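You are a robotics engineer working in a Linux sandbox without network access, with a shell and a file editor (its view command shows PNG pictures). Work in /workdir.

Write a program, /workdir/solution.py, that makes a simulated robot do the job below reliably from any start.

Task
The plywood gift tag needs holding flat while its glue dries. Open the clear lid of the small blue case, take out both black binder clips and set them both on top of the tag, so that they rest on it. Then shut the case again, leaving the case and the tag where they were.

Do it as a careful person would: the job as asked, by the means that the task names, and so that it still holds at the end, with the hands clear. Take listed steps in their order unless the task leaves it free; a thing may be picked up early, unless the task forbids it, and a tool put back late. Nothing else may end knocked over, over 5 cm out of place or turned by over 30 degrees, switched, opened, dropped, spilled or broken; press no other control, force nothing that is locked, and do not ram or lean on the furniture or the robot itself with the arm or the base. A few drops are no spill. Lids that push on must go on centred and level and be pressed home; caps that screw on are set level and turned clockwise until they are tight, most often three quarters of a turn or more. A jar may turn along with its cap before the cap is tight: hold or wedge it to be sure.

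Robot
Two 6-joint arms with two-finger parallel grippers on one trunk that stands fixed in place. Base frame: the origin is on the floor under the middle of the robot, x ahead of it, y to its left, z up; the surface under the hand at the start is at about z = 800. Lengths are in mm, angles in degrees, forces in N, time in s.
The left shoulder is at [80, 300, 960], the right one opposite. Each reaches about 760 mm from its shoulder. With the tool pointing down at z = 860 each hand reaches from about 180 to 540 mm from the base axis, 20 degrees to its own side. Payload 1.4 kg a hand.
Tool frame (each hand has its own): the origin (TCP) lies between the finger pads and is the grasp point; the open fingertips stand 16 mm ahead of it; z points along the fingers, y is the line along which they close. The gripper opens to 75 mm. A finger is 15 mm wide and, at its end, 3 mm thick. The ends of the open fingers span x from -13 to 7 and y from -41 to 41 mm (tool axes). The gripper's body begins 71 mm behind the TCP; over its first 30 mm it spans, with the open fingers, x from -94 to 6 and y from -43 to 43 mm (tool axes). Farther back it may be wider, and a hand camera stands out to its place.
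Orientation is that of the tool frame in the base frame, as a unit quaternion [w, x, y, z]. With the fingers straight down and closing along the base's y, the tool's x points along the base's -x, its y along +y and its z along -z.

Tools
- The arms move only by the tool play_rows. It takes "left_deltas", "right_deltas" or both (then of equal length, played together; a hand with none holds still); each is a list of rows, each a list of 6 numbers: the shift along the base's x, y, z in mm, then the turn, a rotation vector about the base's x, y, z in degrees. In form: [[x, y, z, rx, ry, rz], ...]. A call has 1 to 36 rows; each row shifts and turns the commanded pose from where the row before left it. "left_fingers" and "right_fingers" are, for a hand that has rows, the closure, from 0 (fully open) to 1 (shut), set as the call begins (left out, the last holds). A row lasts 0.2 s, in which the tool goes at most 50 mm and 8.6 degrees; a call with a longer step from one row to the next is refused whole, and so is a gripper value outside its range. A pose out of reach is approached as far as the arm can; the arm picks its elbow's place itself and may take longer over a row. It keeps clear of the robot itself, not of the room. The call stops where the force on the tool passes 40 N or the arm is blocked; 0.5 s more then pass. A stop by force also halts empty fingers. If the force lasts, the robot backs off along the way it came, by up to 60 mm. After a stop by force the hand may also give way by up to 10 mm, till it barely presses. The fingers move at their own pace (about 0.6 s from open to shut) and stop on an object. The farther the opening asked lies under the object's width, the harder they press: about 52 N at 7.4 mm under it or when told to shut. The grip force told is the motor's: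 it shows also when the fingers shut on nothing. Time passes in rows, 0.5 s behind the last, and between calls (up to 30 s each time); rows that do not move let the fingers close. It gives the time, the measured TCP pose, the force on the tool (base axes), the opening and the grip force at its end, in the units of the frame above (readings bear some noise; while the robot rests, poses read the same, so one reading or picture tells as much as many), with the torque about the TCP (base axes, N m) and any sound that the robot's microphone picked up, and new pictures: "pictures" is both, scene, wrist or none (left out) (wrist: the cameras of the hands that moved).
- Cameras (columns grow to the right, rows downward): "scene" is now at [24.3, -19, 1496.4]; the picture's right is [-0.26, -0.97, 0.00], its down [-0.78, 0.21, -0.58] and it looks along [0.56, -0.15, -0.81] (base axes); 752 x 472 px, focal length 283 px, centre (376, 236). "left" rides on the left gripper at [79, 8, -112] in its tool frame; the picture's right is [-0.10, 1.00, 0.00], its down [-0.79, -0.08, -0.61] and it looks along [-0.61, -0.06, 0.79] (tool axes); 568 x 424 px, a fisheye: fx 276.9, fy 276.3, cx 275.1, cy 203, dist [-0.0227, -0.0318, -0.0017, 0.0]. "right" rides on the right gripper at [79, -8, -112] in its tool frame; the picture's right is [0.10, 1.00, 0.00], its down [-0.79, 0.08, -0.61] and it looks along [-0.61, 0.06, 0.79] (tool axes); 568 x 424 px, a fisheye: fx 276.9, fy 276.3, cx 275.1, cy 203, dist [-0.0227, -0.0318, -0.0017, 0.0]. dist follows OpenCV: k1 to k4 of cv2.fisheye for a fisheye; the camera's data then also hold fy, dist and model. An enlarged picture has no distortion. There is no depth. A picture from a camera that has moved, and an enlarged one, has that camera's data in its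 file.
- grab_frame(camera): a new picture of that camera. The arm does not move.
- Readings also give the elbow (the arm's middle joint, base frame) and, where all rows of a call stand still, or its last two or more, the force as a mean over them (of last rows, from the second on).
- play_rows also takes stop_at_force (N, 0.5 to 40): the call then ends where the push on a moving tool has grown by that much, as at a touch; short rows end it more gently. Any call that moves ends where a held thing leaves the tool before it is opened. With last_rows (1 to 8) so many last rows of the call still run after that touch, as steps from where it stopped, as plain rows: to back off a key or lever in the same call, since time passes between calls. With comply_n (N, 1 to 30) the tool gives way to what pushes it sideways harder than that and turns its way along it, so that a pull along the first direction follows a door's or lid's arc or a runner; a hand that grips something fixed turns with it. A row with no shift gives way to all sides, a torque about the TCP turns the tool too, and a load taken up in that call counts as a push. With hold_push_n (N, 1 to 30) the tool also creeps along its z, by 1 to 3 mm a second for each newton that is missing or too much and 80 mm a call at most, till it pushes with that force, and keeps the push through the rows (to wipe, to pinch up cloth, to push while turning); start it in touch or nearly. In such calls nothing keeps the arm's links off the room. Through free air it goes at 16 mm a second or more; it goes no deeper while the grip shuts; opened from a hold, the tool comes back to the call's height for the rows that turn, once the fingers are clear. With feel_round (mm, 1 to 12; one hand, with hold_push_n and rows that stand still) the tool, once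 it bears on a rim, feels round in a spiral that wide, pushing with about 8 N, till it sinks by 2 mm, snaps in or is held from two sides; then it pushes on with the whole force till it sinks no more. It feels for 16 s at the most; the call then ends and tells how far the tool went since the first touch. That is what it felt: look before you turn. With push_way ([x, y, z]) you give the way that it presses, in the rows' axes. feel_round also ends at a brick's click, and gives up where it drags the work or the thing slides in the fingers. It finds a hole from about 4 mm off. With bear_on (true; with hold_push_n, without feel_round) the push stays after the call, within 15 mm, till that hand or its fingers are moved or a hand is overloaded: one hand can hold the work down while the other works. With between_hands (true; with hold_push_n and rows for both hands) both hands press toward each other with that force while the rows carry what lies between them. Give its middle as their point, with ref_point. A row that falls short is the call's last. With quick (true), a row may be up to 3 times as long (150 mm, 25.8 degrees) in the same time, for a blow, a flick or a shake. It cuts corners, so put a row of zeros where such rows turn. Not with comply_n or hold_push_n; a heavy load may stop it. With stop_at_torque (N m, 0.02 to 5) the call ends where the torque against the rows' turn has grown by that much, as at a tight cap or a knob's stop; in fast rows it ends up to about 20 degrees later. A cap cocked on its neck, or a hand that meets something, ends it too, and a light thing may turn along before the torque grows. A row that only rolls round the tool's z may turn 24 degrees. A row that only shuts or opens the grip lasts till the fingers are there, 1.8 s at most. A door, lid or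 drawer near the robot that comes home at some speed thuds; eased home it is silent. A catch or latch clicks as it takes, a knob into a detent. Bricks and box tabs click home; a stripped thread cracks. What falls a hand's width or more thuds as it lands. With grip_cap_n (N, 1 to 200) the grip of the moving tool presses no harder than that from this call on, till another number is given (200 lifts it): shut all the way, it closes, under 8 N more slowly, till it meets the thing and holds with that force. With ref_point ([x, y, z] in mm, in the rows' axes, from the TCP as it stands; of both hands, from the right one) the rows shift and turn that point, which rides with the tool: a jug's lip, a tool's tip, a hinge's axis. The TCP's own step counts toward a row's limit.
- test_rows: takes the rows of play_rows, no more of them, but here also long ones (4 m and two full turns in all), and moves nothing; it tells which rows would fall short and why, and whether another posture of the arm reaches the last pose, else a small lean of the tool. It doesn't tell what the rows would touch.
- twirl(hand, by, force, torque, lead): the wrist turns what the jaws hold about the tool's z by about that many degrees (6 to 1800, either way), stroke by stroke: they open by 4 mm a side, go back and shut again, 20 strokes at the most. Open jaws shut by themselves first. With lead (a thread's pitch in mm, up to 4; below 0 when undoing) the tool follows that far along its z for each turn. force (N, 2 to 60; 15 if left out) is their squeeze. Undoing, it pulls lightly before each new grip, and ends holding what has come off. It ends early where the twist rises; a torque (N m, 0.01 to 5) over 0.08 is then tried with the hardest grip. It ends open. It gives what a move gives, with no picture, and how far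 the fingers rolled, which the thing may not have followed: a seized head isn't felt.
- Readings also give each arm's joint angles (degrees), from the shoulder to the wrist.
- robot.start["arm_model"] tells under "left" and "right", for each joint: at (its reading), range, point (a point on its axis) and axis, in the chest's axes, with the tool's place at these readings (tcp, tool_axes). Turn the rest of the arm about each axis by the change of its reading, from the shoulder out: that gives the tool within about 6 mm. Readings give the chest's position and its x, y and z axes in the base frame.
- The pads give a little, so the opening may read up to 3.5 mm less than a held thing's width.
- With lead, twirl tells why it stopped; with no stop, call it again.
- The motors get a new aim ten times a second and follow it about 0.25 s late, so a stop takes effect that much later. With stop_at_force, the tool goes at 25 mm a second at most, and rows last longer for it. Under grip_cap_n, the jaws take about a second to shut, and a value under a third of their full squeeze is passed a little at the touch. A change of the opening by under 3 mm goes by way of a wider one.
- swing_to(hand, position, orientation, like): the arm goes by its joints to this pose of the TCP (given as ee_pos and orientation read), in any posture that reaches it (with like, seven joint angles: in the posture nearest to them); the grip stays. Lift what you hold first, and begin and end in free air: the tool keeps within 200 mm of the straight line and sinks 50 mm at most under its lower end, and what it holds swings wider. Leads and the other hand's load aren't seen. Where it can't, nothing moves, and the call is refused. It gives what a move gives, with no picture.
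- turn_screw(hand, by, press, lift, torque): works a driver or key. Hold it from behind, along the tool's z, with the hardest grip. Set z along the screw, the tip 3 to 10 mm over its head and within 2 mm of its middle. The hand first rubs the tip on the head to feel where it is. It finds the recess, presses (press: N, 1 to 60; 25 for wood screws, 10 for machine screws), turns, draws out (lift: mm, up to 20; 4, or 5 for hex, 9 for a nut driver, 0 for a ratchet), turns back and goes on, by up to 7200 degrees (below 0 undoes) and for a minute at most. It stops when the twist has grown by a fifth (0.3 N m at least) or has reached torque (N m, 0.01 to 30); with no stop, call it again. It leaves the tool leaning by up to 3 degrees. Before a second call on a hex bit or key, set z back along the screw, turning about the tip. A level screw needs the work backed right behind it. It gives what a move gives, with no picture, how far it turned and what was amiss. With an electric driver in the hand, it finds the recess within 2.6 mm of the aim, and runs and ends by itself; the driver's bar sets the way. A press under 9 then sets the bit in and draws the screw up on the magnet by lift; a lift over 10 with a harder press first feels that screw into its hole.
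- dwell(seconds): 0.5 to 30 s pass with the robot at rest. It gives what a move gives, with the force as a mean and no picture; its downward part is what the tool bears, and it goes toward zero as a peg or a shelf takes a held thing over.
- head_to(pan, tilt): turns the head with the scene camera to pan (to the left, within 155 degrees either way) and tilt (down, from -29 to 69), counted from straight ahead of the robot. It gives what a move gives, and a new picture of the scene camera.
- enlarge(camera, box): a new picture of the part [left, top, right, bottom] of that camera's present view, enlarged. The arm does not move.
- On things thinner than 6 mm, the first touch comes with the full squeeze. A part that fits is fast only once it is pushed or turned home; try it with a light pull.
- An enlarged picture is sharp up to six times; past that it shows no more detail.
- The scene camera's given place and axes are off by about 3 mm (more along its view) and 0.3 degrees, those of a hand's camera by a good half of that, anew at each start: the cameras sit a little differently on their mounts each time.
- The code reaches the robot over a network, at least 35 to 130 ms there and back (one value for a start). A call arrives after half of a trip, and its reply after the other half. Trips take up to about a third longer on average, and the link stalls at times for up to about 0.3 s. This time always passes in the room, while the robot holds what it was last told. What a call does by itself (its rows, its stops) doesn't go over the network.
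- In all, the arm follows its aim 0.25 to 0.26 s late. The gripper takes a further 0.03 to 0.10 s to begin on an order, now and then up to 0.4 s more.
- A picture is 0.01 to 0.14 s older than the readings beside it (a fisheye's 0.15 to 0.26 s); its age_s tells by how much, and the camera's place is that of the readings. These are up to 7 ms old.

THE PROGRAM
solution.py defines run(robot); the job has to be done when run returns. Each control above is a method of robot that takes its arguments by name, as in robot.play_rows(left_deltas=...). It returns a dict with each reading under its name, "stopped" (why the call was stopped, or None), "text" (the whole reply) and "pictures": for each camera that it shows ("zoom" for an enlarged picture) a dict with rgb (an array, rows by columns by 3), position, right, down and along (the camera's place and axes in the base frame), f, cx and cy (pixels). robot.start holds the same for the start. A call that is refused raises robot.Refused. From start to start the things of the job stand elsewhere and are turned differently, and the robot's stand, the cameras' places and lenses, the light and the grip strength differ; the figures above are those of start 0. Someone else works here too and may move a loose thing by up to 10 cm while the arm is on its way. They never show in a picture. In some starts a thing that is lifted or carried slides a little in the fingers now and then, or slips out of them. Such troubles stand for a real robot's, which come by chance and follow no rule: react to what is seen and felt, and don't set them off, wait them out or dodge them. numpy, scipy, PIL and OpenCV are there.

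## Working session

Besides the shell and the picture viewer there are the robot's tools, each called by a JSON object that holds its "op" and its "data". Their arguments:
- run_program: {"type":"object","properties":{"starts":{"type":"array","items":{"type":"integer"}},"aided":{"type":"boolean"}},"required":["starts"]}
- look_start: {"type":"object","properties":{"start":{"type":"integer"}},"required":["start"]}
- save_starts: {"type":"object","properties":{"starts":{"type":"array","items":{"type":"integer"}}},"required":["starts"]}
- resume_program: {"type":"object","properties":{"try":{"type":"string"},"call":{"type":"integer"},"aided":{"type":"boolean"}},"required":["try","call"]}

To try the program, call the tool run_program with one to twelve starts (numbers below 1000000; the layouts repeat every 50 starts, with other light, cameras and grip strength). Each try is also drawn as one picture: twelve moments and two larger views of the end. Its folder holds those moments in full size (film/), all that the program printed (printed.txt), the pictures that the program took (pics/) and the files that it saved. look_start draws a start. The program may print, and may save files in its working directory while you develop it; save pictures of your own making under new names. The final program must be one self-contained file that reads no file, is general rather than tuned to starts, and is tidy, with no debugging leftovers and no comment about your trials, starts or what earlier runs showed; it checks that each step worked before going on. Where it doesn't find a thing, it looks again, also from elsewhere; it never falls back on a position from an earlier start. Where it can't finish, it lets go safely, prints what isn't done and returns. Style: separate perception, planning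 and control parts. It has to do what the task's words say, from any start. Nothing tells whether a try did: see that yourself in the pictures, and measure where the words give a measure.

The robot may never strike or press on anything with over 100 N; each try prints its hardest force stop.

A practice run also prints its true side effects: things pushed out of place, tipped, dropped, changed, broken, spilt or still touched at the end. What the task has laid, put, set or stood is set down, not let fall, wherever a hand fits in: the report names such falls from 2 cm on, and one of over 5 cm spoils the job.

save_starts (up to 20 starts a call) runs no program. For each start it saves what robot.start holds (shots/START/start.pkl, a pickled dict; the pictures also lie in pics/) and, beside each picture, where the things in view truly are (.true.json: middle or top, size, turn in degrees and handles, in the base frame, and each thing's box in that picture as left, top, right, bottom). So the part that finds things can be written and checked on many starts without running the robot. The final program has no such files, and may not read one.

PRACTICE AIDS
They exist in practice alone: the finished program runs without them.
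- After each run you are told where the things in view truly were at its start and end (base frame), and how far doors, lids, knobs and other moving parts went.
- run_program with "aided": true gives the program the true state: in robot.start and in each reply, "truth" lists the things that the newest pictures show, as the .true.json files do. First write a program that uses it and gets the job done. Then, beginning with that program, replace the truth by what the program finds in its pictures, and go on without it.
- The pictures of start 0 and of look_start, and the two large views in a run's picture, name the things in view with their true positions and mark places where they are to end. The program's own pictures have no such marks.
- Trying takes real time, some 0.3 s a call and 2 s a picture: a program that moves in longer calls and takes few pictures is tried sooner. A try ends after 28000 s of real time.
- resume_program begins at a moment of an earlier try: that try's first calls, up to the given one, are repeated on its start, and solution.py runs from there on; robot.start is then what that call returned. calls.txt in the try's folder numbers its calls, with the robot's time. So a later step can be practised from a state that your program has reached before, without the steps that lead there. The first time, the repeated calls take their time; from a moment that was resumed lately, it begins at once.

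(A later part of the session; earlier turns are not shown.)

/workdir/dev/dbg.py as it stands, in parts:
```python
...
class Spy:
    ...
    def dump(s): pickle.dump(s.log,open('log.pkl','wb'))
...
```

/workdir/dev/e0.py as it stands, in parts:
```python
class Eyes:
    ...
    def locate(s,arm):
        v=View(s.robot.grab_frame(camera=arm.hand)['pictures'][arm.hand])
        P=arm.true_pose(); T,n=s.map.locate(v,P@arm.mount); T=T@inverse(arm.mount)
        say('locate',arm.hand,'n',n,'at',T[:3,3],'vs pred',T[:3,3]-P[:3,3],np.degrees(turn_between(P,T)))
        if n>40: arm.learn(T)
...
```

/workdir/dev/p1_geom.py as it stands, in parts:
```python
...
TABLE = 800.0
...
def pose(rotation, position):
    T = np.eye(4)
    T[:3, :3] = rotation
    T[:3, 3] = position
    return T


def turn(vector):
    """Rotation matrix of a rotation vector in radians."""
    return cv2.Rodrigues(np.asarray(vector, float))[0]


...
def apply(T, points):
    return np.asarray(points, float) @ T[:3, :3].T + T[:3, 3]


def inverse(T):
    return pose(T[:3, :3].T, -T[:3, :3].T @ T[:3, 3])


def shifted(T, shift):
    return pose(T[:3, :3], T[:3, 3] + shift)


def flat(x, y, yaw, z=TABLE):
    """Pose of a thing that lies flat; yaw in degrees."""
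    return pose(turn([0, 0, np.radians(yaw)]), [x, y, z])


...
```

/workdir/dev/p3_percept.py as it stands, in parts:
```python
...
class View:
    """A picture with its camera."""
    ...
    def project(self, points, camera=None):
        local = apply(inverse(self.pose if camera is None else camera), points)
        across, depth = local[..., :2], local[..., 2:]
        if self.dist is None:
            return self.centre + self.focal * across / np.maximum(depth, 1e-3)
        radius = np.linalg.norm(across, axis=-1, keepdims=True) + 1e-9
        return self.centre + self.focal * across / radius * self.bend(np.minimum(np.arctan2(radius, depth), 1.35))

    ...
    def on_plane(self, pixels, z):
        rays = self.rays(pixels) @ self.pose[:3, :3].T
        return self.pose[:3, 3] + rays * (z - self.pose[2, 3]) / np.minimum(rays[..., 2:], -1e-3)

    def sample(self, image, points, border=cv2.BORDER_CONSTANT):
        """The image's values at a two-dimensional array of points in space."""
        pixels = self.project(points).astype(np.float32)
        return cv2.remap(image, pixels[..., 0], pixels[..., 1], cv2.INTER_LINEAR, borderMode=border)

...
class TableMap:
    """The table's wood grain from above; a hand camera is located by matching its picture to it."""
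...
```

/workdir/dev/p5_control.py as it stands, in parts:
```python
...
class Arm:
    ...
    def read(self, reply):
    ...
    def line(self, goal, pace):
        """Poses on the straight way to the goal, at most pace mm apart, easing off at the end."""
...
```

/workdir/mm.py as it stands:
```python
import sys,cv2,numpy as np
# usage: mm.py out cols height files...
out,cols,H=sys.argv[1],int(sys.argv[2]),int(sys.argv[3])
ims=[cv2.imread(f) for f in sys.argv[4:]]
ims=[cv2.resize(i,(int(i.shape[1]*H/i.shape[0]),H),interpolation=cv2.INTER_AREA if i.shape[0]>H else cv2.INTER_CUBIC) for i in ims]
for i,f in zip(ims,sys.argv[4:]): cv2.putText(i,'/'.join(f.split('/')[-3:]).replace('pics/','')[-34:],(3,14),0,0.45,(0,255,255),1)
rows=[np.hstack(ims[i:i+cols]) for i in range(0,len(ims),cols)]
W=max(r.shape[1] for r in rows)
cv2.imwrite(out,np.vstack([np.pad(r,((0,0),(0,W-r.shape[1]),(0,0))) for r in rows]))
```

```bash
cd /workdir; cat runs/011_start*/say.txt | sed -e "s/\.0//g" -e "s/'//g" -e "s/, None//g"
```

```text
mount left [  79.5    8.5 -112.5]
mount right [  77.7   -7.4 -109.1]
case [436.5  98.4 800. ] 0.1 3.3
locate left n 194.8 at [338.1 211.4 911. ] vs pred [ 1.7  3.1 -2.3] [2.1 1.  1.4]
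locate left n 202.5 at [369.9  99.5 874.3] vs pred [ 0.5 -0.   0.1] [-0.  -0.  -0.1]
go [376.7  98.3 841.8] err [-0.7 -0.9 -0.6] -> [ 0.7  0.1 -0.2] 2 F [ 2.1 -1.7 -1.6]
grip 31.8
arc [-4.1  1.8 -5. ] [-3.2  2.5 -0.7] 31.6
  truth #21 [( lid, [464, 99, 875], 65.8), (clip, [436, 124, 811], -84, 0), (clip, [436, 75, 811], -85, 0), (case, [436, 99, 815], -89, 0)]
  truth #23 [( lid, [464, 99, 875], 65.8), (clip, [436, 124, 811], -84, 0), (clip, [436, 75, 811], -85, 0), (case, [436, 99, 815], -89, 0)]
go [420.2  98.3 903.1] err [-0.2  1.1 -1.5] -> [0.4 0.4 0.7] 4 F [ 2.1 -3.2  1.3]
  truth #30 [( lid, [464, 99, 875], 65.8), (clip, [436, 124, 811], -84, 0), (clip, [436, 75, 811], -85, 0), (case, [436, 99, 815], -89, 0)]
push pitch 45
arc [ 0.3 -1.9  0.3] [-1.4  0.5 -0.8] 47.6
  truth #32 [( lid, [494, 100, 877], 103.4), (clip, [436, 124, 811], -84, 0), (clip, [436, 75, 811], -85, 0), (case, [436, 99, 815], -89, 0)]
case [438.   97.3 800. ] 0.9
  truth #36 [( lid, [494, 100, 877], 103.4), (clip, [436, 124, 811], -84, 0), (clip, [436, 75, 811], -85, 0), (case, [436, 99, 815], -89, 0)]
grasp pitch 20
locate left n 203.3 at [397.3  68.3 882.5] vs pred [-0.2  0.1  0.4] [ 0.1 -0.1  0.2]
go [416.1  70.  853.6] err [-1.7 -0.2 -0.2] -> [0.9 0.1 0.3] 1 F [-4.1  2.   0.2]
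locate left n 216 at [416.2  67.7 853.8] vs pred [-0.7 -2.4 -0.1] [-0.   0.  -0.2]
go [416.1  70.  821.6] err [-1.1  0.3 -1.3] -> [ 1.3 -0.   0.1] 4 F [ 0.7 -1.1  1.8]
  truth #49 [( lid, [494, 100, 877], 103.4), (clip, [436, 124, 811], -84, 0), (clip, [436, 75, 811], -85, 0), (case, [436, 99, 815], -89, 0)]
grip 31.3
  truth #52 [( lid, [494, 100, 877], 103.5), (clip, [436, 124, 811], -84, 0), (clip, [436, 73, 811], -85, 0), (case, [436, 99, 815], -89, 0)]
go [416.1  70.  857.6] err [-2.   1.5 -2.1] -> [ 0.2 -0.9 -0.1] 2 F [ 0.7 -0.3  1.5]
  truth #57 [( lid, [494, 100, 877], 103.5), (clip, [436, 124, 811], -84, 0), (clip, [436, 74, 847], -84, 0), (case, [436, 99, 815], -89, 0)]
locate left n 153 at [379.3   0.2 857.2] vs pred [ 1.6  2.9 -0.6] [ 0.4 -0.   0.4]
go [376.8  -3.3 820.1] err [ 0.4 -0.4  5.2] -> [ 4.  -4.6  2.5] 4 F [-0.4  2.   5.9]
spot [388.  -22.7 800. ] 31
  truth #66 [( lid, [494, 100, 877], 103.5), (clip, [436, 124, 811], -84, 0), (clip, [390, -25, 808], -150, 0), (case, [436, 99, 815], -89, 0)]
locate left n 231.2 at [382.5 -23.3 850.3] vs pred [-0.9 -0.8 -0.2] [-0.4 -0.  -0.4]
locate left n 221.5 at [363.  -32.9 840. ] vs pred [ 0.1 -0.5 -0.2] [-0.  0. -0.]
case [437.9  97.2 800. ] 0.9
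  truth #78 [( lid, [494, 100, 877], 103.5), (clip, [436, 124, 811], -84, 0), (clip, [390, -25, 808], -150, 0), (case, [436, 99, 815], -89, 0)]
pull pitch 20
locate left n 144 at [475.6  98.5 971.3] vs pred [-1.6  0.6  1.2] [-0.2 -0.1  0.2]
go [529.7  98.6 916.3] err [-0.6 -0.  -2.3] -> [ 0.4 -0.7  0.3] 2 F [ 0.6 -0.3 -2.5]
  truth #86 [( lid, [494, 100, 877], 103.5), (clip, [436, 124, 811], -84, 0), (clip, [390, -25, 808], -150, 0), (case, [436, 99, 815], -89, 0)]
arc [ 0.7  0.  -1.4] [ 9.7 -3.9  1.2] 47.9
  truth #88 [( lid, [468, 99, 876], 70.8), (clip, [436, 124, 811], -84, 0), (clip, [390, -25, 808], -150, 0), (case, [436, 99, 815], -89, 0)]
case [438.   97.2 800. ] 0.9
  truth #93 [( lid, [467, 99, 876], 69.6), (clip, [436, 124, 811], -84, 0), (clip, [390, -25, 808], -150, 0), (case, [436, 99, 815], -89, 0)]
locate left n 100.3 at [432.4  96.9 951.6] vs pred [-0.1  0.2 -0.7] [ 0.1  0.2 -0.1]
go [440.5  97.3 933.1] err [-0.4 -0.9  0.9] -> [ 0.2  0.4 -0.4] 3 F [ 4.5 -4.6  0.8]
grip 31.7
arc [ 0.9 -0.2  0.6] [-3.2  2.1  1.4] 31.8
  truth #104 [( lid, [436, 98, 832], 1), (clip, [437, 123, 811], -84, 0), (clip, [390, -25, 808], -150, 0), (case, [438, 98, 815], -89, 0)]
  #104 heard: thud
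  truth #106 [( lid, [436, 98, 831], -0), (clip, [437, 123, 811], -84, 0), (clip, [390, -25, 808], -150, 0), (case, [438, 98, 815], -89, 0)]
case [439.2  96.  800. ] 1.1
  truth #110 [( lid, [436, 98, 831], -0), (clip, [437, 123, 811], -84, 0), (clip, [390, -25, 808], -150, 0), (case, [438, 98, 815], -89, 0)]
mount left [  77.4    7.9 -111.7]
mount right [  79.1   -7.5 -113.5]
case [533.2 105.6 800. ] 0.2 5.9
locate left n 176.5 at [427.  220.8 918.4] vs pred [-5.4  6.   5. ] [ 1.  -1.5 -1.2]
locate left n 233 at [467.7 103.3 874. ] vs pred [ 0.7 -0.2 -1.7] [ 0.1 -0.1 -0. ]
go [473.5 105.4 841.8] err [-0.4  1.4  0.6] -> [ 0.7  0.5 -0.4] 4 F [ 4.1 -1.7 -0.7]
grip 31.8
arc [-5.1 -0.5 -6.9] [-4.6  2.  -0.7] 31.8
  truth #23 [( lid, [565, 97, 874], 63.9), (clip, [539, 122, 811], -85, 0), (clip, [539, 72, 811], -86, 0), (case, [540, 97, 815], -90, 0)]
  truth #25 [( lid, [565, 97, 874], 63.7), (clip, [539, 122, 811], -85, 0), (clip, [539, 72, 811], -86, 0), (case, [540, 97, 815], -90, 0)]
go [517.  105.5 903.1] err [-0.4  1.7 -0.4] -> [-1.   0.9 -1.3] 4 F [ 1.1 -0.6 -1.9]
  truth #32 [( lid, [565, 97, 874], 63.7), (clip, [539, 122, 811], -85, 0), (clip, [539, 72, 811], -86, 0), (case, [540, 97, 815], -90, 0)]
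push pitch 45
arc [0.4 0.4 0.6] [-4.4  1.1  0.2] 47.9
  truth #34 [( lid, [597, 97, 878], 102.3), (clip, [539, 122, 811], -85, 0), (clip, [539, 72, 811], -86, 0), (case, [540, 97, 815], -90, 0)]
case [537.8 102.3 800. ] -0.1
  truth #38 [( lid, [597, 97, 878], 102.3), (clip, [539, 122, 811], -85, 0), (clip, [539, 72, 811], -86, 0), (case, [540, 97, 815], -90, 0)]
grasp pitch 20
locate left n 247.8 at [495.6  74.9 883. ] vs pred [ 0.7 -0.3  0.1] [ 0.1 -0.   0.2]
go [515.4  75.4 853.6] err [1.  0.5 1.3] -> [-3.3  1.3 -2.5] 4 F [ 8.2 -4.4 -0.7]
locate left n 246.6 at [511.5  75.2 850. ] vs pred [-0.6 -1.6 -1.1] [ 0.1  0.2 -0.3]
go [515.4  75.4 821.6] err [ 1.3 -0.2  2. ] -> [-1.  -0.7 -1.1] 4 F [ 4.7 -2.3 -0.1]
  truth #54 [( lid, [597, 97, 878], 102.4), (clip, [539, 122, 811], -85, 0), (clip, [539, 72, 811], -86, 0), (case, [539, 97, 815], -90, 0)]
grip 31.1
  truth #57 [( lid, [597, 97, 878], 102.4), (clip, [539, 122, 811], -85, 0), (clip, [537, 74, 811], -85, 0), (case, [539, 97, 815], -90, 0)]
go [515.4  75.4 857.6] err [-1.3  1.  -2.7] -> [ 0.8 -0.1  0.5] 3 F [-1.2  0.9  0.7]
  truth #63 [( lid, [597, 97, 878], 102.4), (clip, [539, 122, 811], -85, 0), (clip, [540, 71, 849], -86, 1), (case, [539, 97, 815], -90, 0)]
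locate left n 166.2 at [478.    4.7 857.2] vs pred [2.1 2.9 0.3] [ 0.  -0.1  0.5]
go [476.6   1.8 820.1] err [ 0.4 -0.7  0.9] -> [ 1.1 -1.   0.2] 4 F [ 3.6 -1.5  0.7]
spot [487.8 -17.7 800. ] 31.1
  truth #72 [( lid, [597, 97, 878], 102.4), (clip, [539, 122, 811], -85, 0), (clip, [490, -23, 808], -151, 0), (case, [539, 97, 815], -90, 0)]
locate left n 239.2 at [481.  -19.9 850.8] vs pred [-0.9 -1.2 -0.8] [ 0.  -0.  -0.2]
locate left n 217.6 at [462.9 -28.9 840.4] vs pred [ 0.2 -0.4 -0.7] [ 0.1 -0.1  0.1]
case [537.5 102.4 800. ] -0.4
  truth #84 [( lid, [597, 97, 878], 102.4), (clip, [539, 122, 811], -85, 0), (clip, [490, -23, 808], -151, 0), (case, [539, 97, 815], -90, 0)]
pull pitch 45
locate left n 77.4 at [572.5 102.5 973.5] vs pred [-1.9  0.2  2.1] [-0.4  0.1 -0.5]
go [627.1 101.8 918. ] err [-0.1 -0.  -3.9] -> [ 0.4 -0.   0.8] 2 F [ 5.4 -2.3  0.2]
  truth #92 [( lid, [597, 97, 878], 102.4), (clip, [539, 122, 811], -85, 0), (clip, [490, -23, 808], -151, 0), (case, [539, 97, 815], -90, 0)]
arc [ 0.4 -0.2 -1.8] [ 4.9 -2.4  0.4] 48.3
  truth #94 [( lid, [570, 97, 876], 69.8), (clip, [539, 122, 811], -85, 0), (clip, [490, -23, 808], -151, 0), (case, [539, 97, 815], -90, 0)]
case [537.5 102.4 800. ] -0.4
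  truth #99 [( lid, [570, 97, 876], 69.8), (clip, [539, 122, 811], -85, 0), (clip, [490, -23, 808], -151, 0), (case, [539, 97, 815], -90, 0)]
locate left n 96.6 at [532.7 102.4 951.6] vs pred [ 0.2 -0.2 -0.2] [-0.  -0.   0.1]
go [540.3 102.4 933.2] err [ 1.1 -0.2 -0. ] -> [ 0.2  0.3 -0.1] 3 F [ 2.9 -1.8 -0.6]
grip 31.8
arc [2.2 0.1 3.1] [-4.6  2.3  0.3] 31.8
  truth #110 [( lid, [541, 96, 833], 1.6), (clip, [542, 121, 811], -84, 0), (clip, [490, -23, 808], -151, 0), (case, [542, 96, 815], -90, 0)]
  #110 heard: thud
  truth #112 [( lid, [541, 96, 831], -0), (clip, [542, 121, 811], -84, 0), (clip, [490, -23, 808], -151, 0), (case, [542, 96, 815], -90, 0)]
case [540.5 101.5 800. ] -0.3
  truth #116 [( lid, [541, 96, 831], -0), (clip, [542, 121, 811], -84, 0), (clip, [490, -23, 808], -151, 0), (case, [542, 96, 815], -90, 0)]
```

```bash
cd /workdir; ls runs/011_start0/pics | grep zoom.png | tr '\n' ' '; python3 mm.py m.png 3 400 $(ls runs/011_start0/pics/*zoom.png | sed -n '8,16p')
```

```text
002_zoom.png 003_zoom.png 006_zoom.png 007_zoom.png 008_zoom.png 009_zoom.png 010_zoom.png 039_zoom.png 044_zoom.png 049_zoom.png 057_zoom.png 063_zoom.png 080_zoom.png 083_zoom.png 087_zoom.png 088_zoom.png 105_zoom.png 124_zoom.png 
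```

View /workdir/m.png

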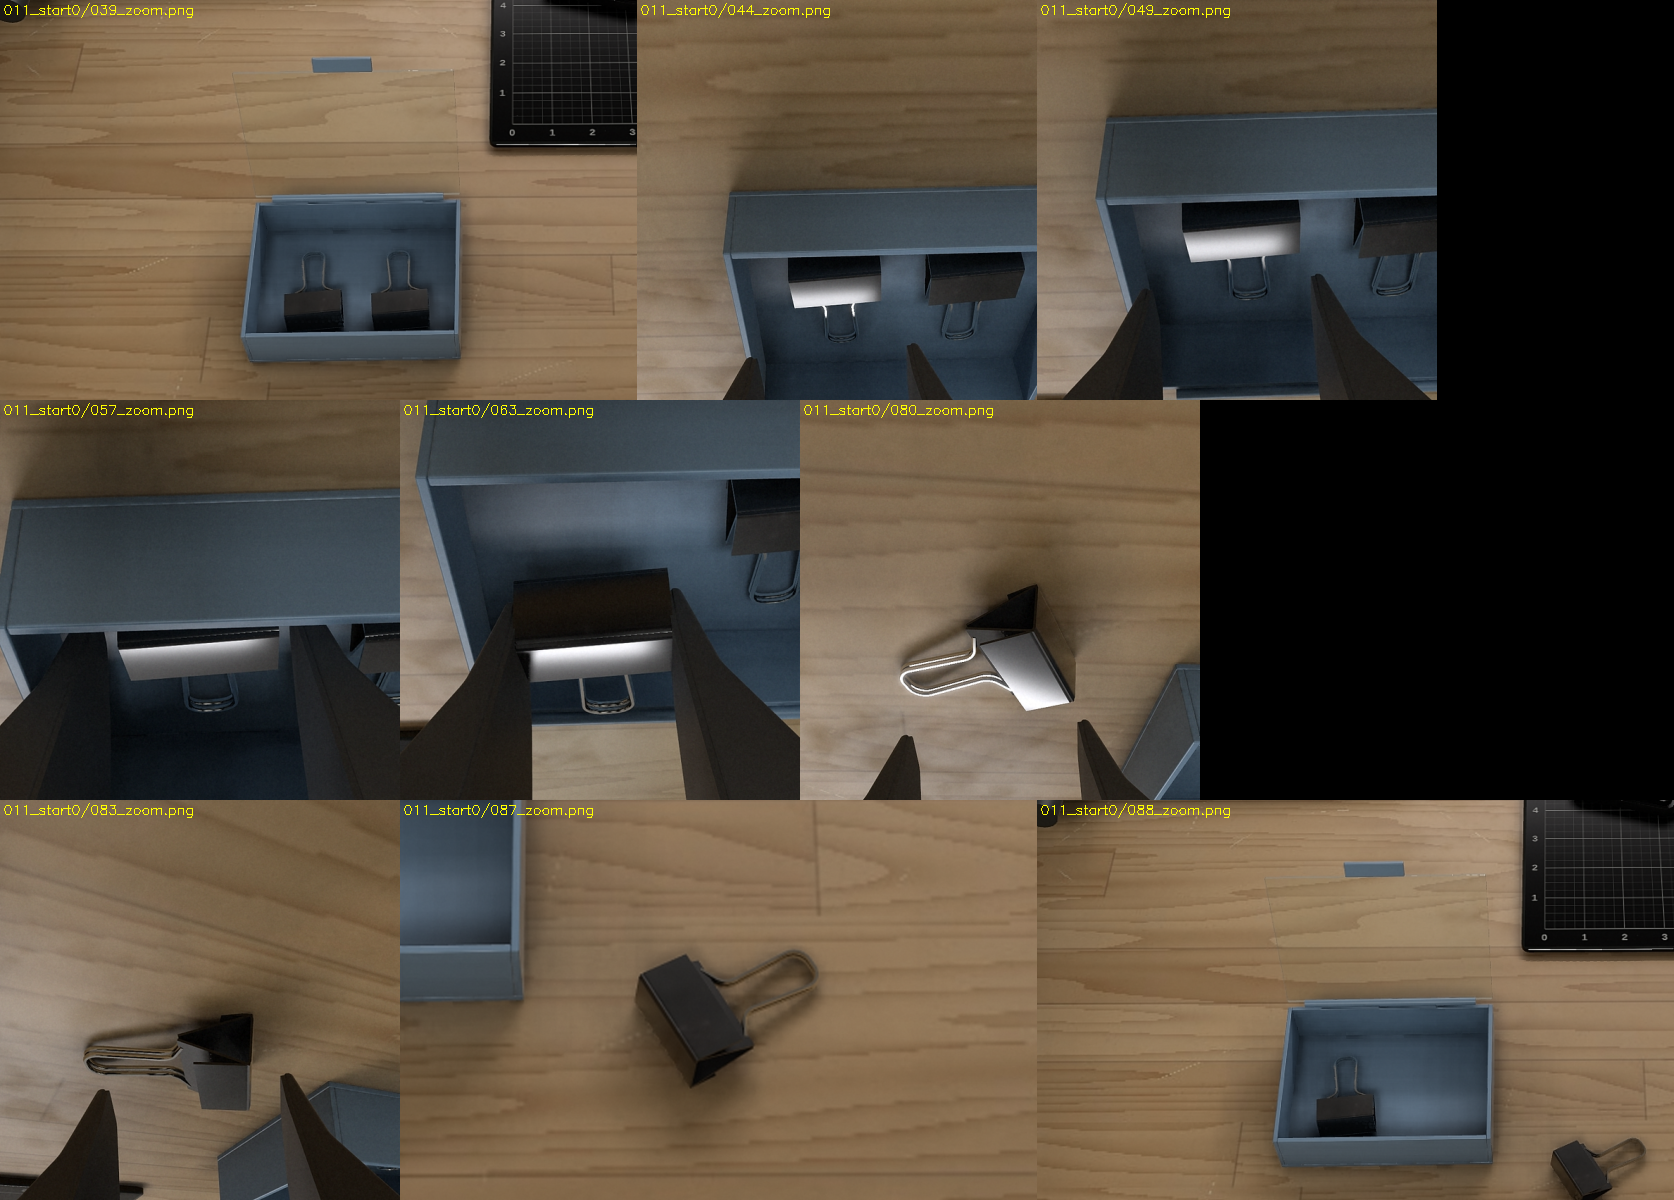

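```bash
cd /workdir/dev; cat > off.py <<'EOF'
# offline helpers
for f in ('p1_geom','p2_things','p3_percept'): exec(open('/workdir/dev/'+f+'.py').read())
import pickle,sys,glob,json,time
np.set_printoptions(precision=1,suppress=True,linewidth=200)
def load(run): return pickle.load(open('/workdir/runs/%s/log.pkl'%run,'rb'))
def reading(r,h):
    w,x,y,z=r[h+'_orientation']; return pose(Rotation.from_quat([x,y,z,w]).as_matrix(),r[h+'_ee_pos'])
def draw(im,v,pts,col=(0,255,0),S=1,closed=False):
    p=((v.project(pts)+0.5)*S-0.5)*16; cv2.polylines(im,[p.astype(np.int32)],closed,col,1,cv2.LINE_AA,shift=4)
def bgr(v,S=1,gamma=1): return cv2.resize((255*(v.rgb[...,::-1]/255)**gamma).astype(np.uint8),None,fx=S,fy=S,interpolation=cv2.INTER_CUBIC)
def grid(ims,cols):
    H=max(i.shape[0] for i in ims); W=max(i.shape[1] for i in ims)
    ims=[np.pad(i,((0,H-i.shape[0]),(0,W-i.shape[1]),(0,0))) for i in ims]
    while len(ims)%cols: ims.append(ims[0]*0)
    cv2.imwrite('/workdir/m.png',np.vstack([np.hstack(ims[i:i+cols]) for i in range(0,len(ims),cols)]))
EOF
cat > t16.py <<'EOF'
exec(open('off.py').read())
L=load('011_start0'); adv=3.3
Z=[i for i,l in enumerate(L) if l[0]=='enlarge']; print([(i,L[i][1]['camera']) for i in Z])
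M=TableMap([View(L[i][2]['pictures']['zoom'],adv) for i in Z[3:7]])
out=[]
for i in Z[12:14]:
    w=View(L[i-1][2]['pictures']['left']); cam,n=M.locate(w,w.pose); v=View(L[i][2]['pictures']['zoom'])
    v.pose=cam@inverse(w.pose)@v.pose; print(n); out.append(v)
out.append(View(L[Z[14]][2]['pictures']['zoom'],adv))
pickle.dump([v.__dict__ for v in out],open('/tmp/cv.pkl','wb'))
ims=[]
for v in out:
    c=v.project([391,-26,808]).astype(int); im=bgr(v,3,0.55); im=im[max(0,c[1]*3-350):c[1]*3+350,max(0,c[0]*3-400):c[0]*3+400]; ims.append(im)
grid(ims,3)
EOF
python3 t16.py
```

```text
[(2, 'left'), (3, 'right'), (6, 'scene'), (7, 'scene'), (8, 'scene'), (9, 'scene'), (10, 'scene'), (34, 'scene'), (38, 'left'), (42, 'left'), (49, 'left'), (55, 'left'), (69, 'left'), (72, 'left'), (75, 'scene'), (76, 'scene'), (91, 'scene'), (108, 'scene')]
229.42737953723744
219.78859218252197
```

View /workdir/m.png

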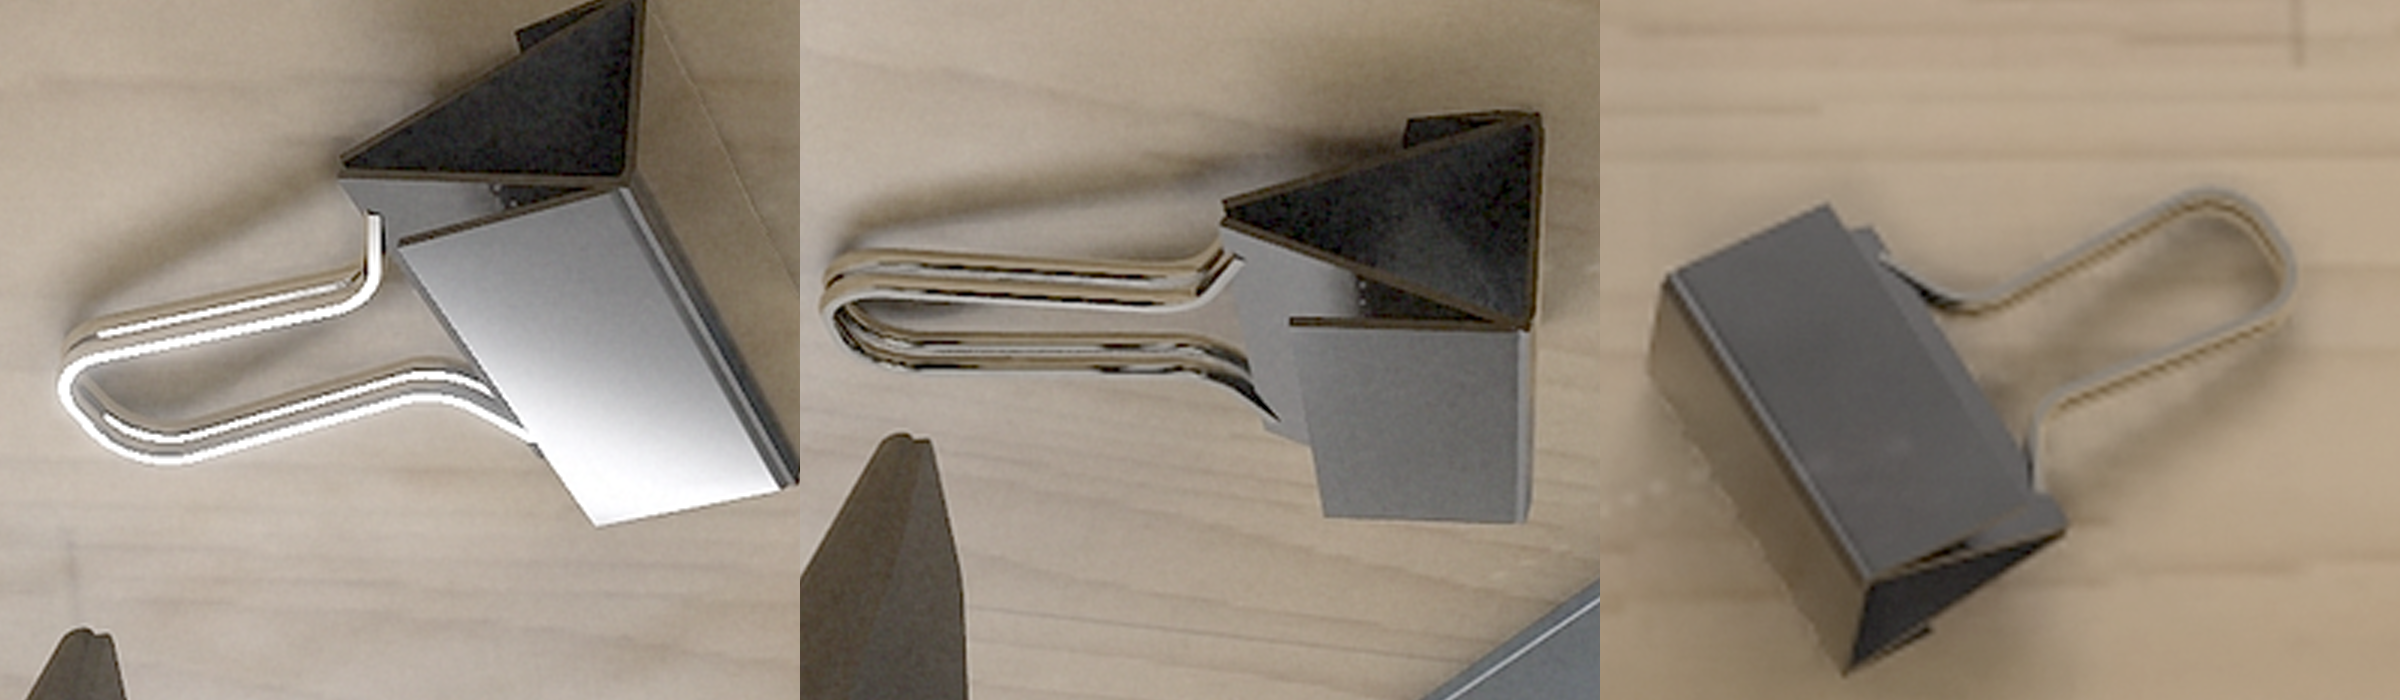

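```bash
cd /workdir/dev; cat > t17.py <<'EOF'
exec(open('off.py').read())
vs=[]
for d in pickle.load(open('/tmp/cv.pkl','rb')):
    v=View.__new__(View); v.__dict__=d; vs.append(v)
# (view, name, side, px)
obs=[(0,'ts',-1,(628,180)),(0,'te',-1,(398,243)),(0,'te',1,(598,525)),(0,'ts',1,(795,485)),(0,'be',-1,(516,35)),(0,'ap',-1,(340,168)),
(1,'ts',-1,(1533,327)),(1,'te',-1,(1290,324)),(1,'te',1,(1324,516)),(1,'ts',1,(1526,520)),(1,'bs',-1,(1541,113)),(1,'be',-1,(1406,118)),(1,'ap',-1,(1223,212)),
(2,'ts',1,(1666,275)),(2,'ts',-1,(1866,585)),(2,'te',1,(1829,204)),(2,'te',-1,(1970,543)),(2,'bs',-1,(1846,677)),(2,'bs',1,(1650,372)),(2,'ap',1,(1873,230)),(2,'ap',-1,(2066,528)),(2,'be',-1,(1932,632)),(2,'tip',0,(2264,214)),(1,'tip',0,(835,325)),(0,'tip',0,(88,430))]
def pix(k,p):
    c=vs[k].project([391,-26,808]).astype(int)
    return (np.array(p)-[800*k,0]+[max(0,c[0]*3-400),max(0,c[1]*3-350)]+0.5)/3-0.5
def res(x):
    o=[]
    for k,n,s,p in obs:
        T=flat(*x[:3]); T=shifted(T,np.r_[x[11:13],0]*(k==2))
        q={'ts':(-26.5,x[3]),'te':(x[4],x[3]),'bs':(-26.5,x[10]),'be':(x[5],x[10]),'ap':(x[6],x[7]),'tip':(x[8],x[7]+1)}[n]
        o.append(vs[k].project(apply(T,[q[0],s*x[9],q[1]]))-pix(k,p))
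    return np.ravel(o)
r=least_squares(res,[391,-26,-60,17,-13,-17,-4,8.5,26,16,0,0,0],loss='soft_l1'); print(r.x); print(r.fun)
T=flat(*r.x[:3]); v=vs[2]; T2=shifted(T,np.r_[r.x[11:13],0])
for p in ((1885,262),(1950,300),(1985,305),(2190,195),(2225,190),(2295,262),(2275,305),(2060,398),(2038,425),(2035,485)):
    print(apply(inverse(T2),v.on_plane(pix(2,p),TABLE+r.x[7]+1)),end=' ')
EOF
python3 t17.py
```

```text
[393.  -29.1 -61.1  15.  -11.3 -19.3  -6.6   5.8  22.5  16.   -0.   -0.3   0.3]
[  2.3  -2.1   2.5   3.5  -0.9   1.8  -0.1  -4.4  -0.8  -0.1  -0.6  -0.4   0.4  -4.1   2.6   2.8   0.2   1.7  -1.2  -4.4  -8.4  -1.1   0.2   0.1  -0.8  -0.5  -0.8   1.8  -3.6   0.6  -1.2  -0.8  16.3
 -12.8   2.2  -2.3   4.7  -1.7  -0.3   0.6  -0.5   1.3  -0.9  -0.2   2.2   3.5   1.9  13.2  -0.3   6. ]
[-7.4 12.5  6.8] [-4.4  6.8  6.8] [-2.1  5.   6.8] [18.1  5.7  6.8] [20.9  4.7  6.8] [22.5 -4.   6.8] [18.9 -6.7  6.8] [-1.  -5.6  6.8] [-3.9 -6.8  6.8] [ -6.9 -11.5   6.8] 
```

```bash
cd /workdir/dev; python3 - <<'EOF'
s=open('t17.py').read()
s=s.replace("(2,'te',-1,(1970,543)),","").replace(",(1,'tip',0,(835,325))","")
s+='''
x=r.x; ims=[]
for k,v in enumerate(vs):
    T=shifted(flat(*x[:3]),np.r_[x[11:13],0]*(k==2)); im=bgr(v,3,0.55)
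    for sd in (-16,16):
        draw(im,v,apply(T,[(x[4],sd,x[3]),(-26.5,sd,x[3]),(x[6],sd,x[7]),(-26.5,sd,0),(x[5],sd,0),(-26.5,sd,0),(-26.5,sd,x[3])]),S=3)
    for a,z in ((x[4],x[3]),(-26.5,x[3]),(x[6],x[7]),(-26.5,0)): draw(im,v,apply(T,[(a,-16,z),(a,16,z)]),S=3)
    draw(im,v,apply(T,[(a,b,x[7]+1) for a,b in ((-7,12),(-2,5.5),(19,6),(22.5,3),(22.5,-3),(19,-6),(-2,-5.5),(-7,-12))]),(0,0,255),S=3)
    c=v.project([391,-26,808]).astype(int); ims.append(im[max(0,c[1]*3-400):c[1]*3+300,max(0,c[0]*3-400):c[0]*3+420])
grid([cv2.resize(i,None,fx=.75,fy=.75,interpolation=cv2.INTER_AREA) for i in ims],3)
'''
open('t17.py','w').write(s)
EOF
python3 t17.py
```

```text
[392.8 -29.2 -60.7  15.4 -11.1 -19.4  -6.8   6.1  22.2  16.    0.2  -0.1   0.2]
[ 1.3 -1.9  0.7  4.5 -1.5  2.4  0.2 -4.3 -1.1 -0.5 -0.8 -0.1  0.2 -3.3  1.3  3.9  0.1  2.6 -0.4 -3.7 -8.6 -1.   0.6  0.3 -0.4  0.2 -0.4  1.8 -2.5  0.1 -0.4 -1.5  3.3 -2.6  5.1 -1.5 -0.7  0.5 -0.2
  0.8 -0.3 -0.4  1.3  2.7  0.8  6.6]
[-7.5 12.4  7.1] [-4.6  6.7  7.1] [-2.3  4.8  7.1] [17.9  5.4  7.1] [20.7  4.4  7.1] [22.2 -4.3  7.1] [18.7 -7.   7.1] [-1.3 -5.7  7.1] [-4.1 -6.9  7.1] [ -7.1 -11.6   7.1] 
```

View /workdir/m.png

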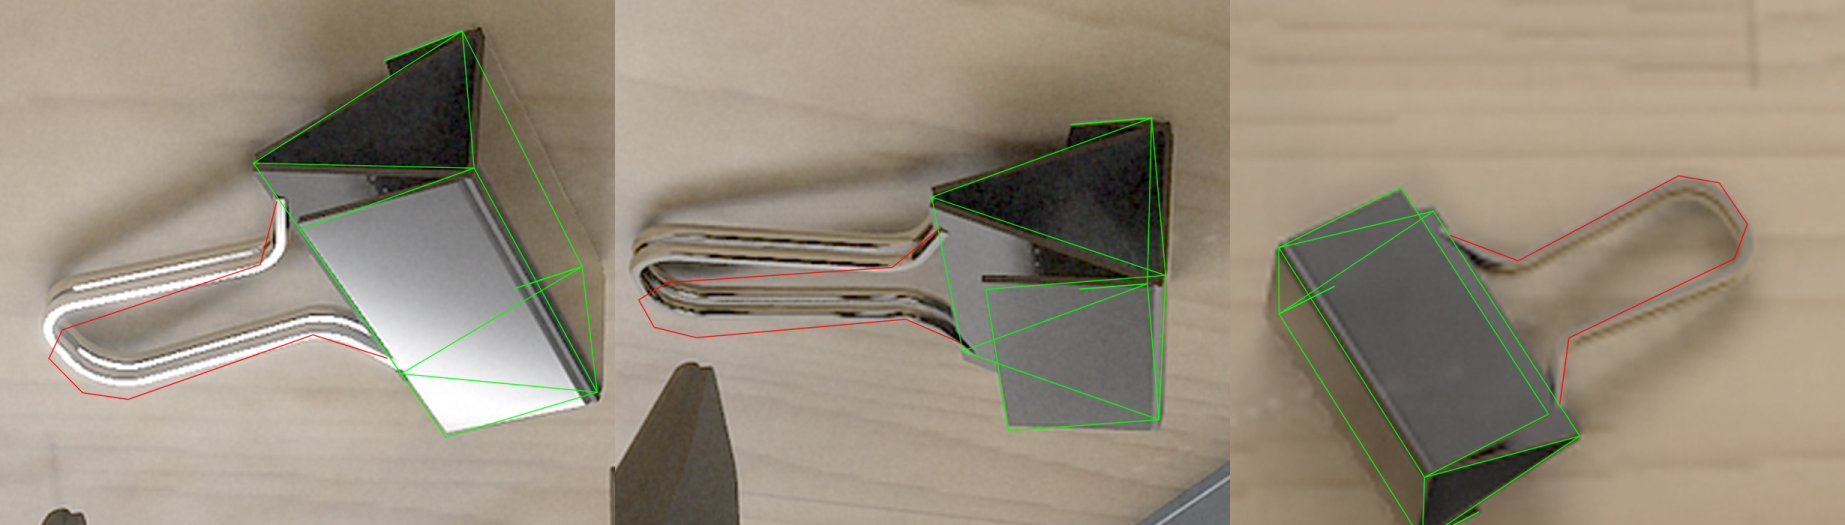

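```bash
cd /workdir/dev; cat > t18.py <<'EOF'
s=open('t17.py').read(); exec(s[:s.index('def res')])
obs=[o for o in obs if o[1]!='be' and not (o[1]=='tip' and o[0]==0)]+[(1,'tip',0,(835,318)),(0,'tip',0,(84,425))]
def frame(x,k): return shifted(flat(*x[:3]),np.r_[x[9:11],0]*(k==2))@pose(turn([0,np.radians(x[3]),0]),[-26,0,x[4]])
def res(x):
    o=[]
    for k,n,s,p in obs:
        q={'ts':(0,x[5]),'te':(x[6],x[5]),'bs':(0,-x[5]),'ap':(x[7],0),'tip':(x[8],1)}[n]
        o.append(vs[k].project(apply(frame(x,k),[q[0],s*16,q[1]]))-pix(k,p))
    return np.ravel(o)
r=least_squares(res,[391,-26,-60,8,8,8,15,20,50,0,0],loss='soft_l1'); print(r.x); print(r.fun); x=r.x; ims=[]
for k,v in enumerate(vs):
    T=frame(x,k); im=bgr(v,3,0.55); h=x[5]
    for sd in (-16,16): draw(im,v,apply(T,[(x[6],sd,h),(0,sd,h),(x[7],sd,0),(0,sd,-h),(0,sd,h)]),S=3)
    for a,z in ((x[6],h),(0,h),(x[7],0),(0,-h)): draw(im,v,apply(T,[(a,-16,z),(a,16,z)]),S=3)
    draw(im,v,apply(T,[(a,b,1) for a,b in ((20,12),(25,5.5),(47,6),(x[8],3),(x[8],-3),(47,-6),(25,-5.5),(20,-12))]),(0,0,255),S=3)
    c=v.project([391,-26,808]).astype(int); ims.append(im[max(0,c[1]*3-400):c[1]*3+300,max(0,c[0]*3-400):c[0]*3+420])
grid([cv2.resize(i,None,fx=.7,fy=.7,interpolation=cv2.INTER_AREA) for i in ims],3)
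T=pose(turn([0,np.radians(x[3]),0]),[-26,0,x[4]]); print(apply(T,[(0,0,h),(x[6],0,h),(0,0,-h),(x[7],0,0),(x[8],0,1),(25,0,1)]))
EOF
python3 t18.py
```

```text
[392.1 -28.  -60.2   6.3   8.5   7.8  15.4  20.4  50.5   0.1   0. ]
[ 0.1  1.1 -0.3  0.9 -1.  -0.9  0.7 -1.5 -0.5  0.  -0.3  0.3  0.5 -0.1  0.6 -0.8  0.3 -0.5 -0.6 -0.2  0.1  0.8  0.4 -0.  -0.4 -1.8 -0.1 -0.3 -0.7 -0.6 -0.   0.5 -1.2  0.1  0.5  0.2  3.8  6.   0.1
  4.3  0.2 -1.3]
[[-25.1   0.   16.3]
 [ -9.8   0.   14.6]
 [-26.9   0.    0.7]
 [ -5.7   0.    6.3]
 [ 24.3   0.    4. ]
 [ -1.    0.    6.8]]
```

View /workdir/m.png

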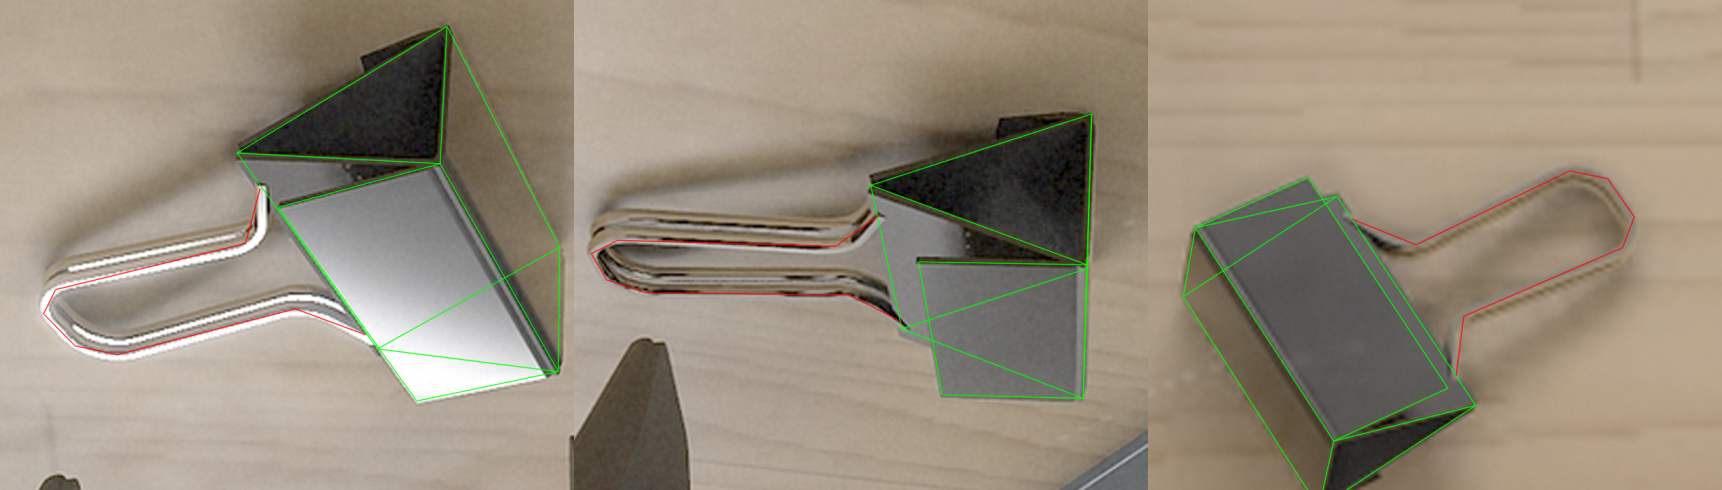

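```bash
cd /workdir/dev; cat > t19.py <<'EOF'
exec(open('off.py').read())
L=load('011_start0'); v=View(L[7][2]['pictures']['zoom'],3.3)
T=flat(444.5,-177.6,-169+180,803)
x,y=np.meshgrid(np.arange(-55,55,.125),np.arange(-35,35,.125)); im=v.sample(v.rgb,apply(T,np.stack([x,y,0*x],-1)))[...,::-1].astype(np.uint8).copy()
for a in range(-50,51,10): cv2.line(im,((a+55)*8,0),((a+55)*8,12),(0,0,255)); cv2.putText(im,str(a),((a+55)*8-8,26),0,.4,(0,0,255))
for a in range(-30,31,10): cv2.line(im,(0,(a+35)*8),(12,(a+35)*8),(0,0,255))
P=np.array([(-42,-24),(32,-24),(42,-14),(42,14),(32,24),(-42,24)]); cv2.polylines(im,[((P+[55,35])*8).astype(np.int32)],True,(0,255,0))
grid([im],1)
EOF
python3 t19.py
```

```text
(no output)
```

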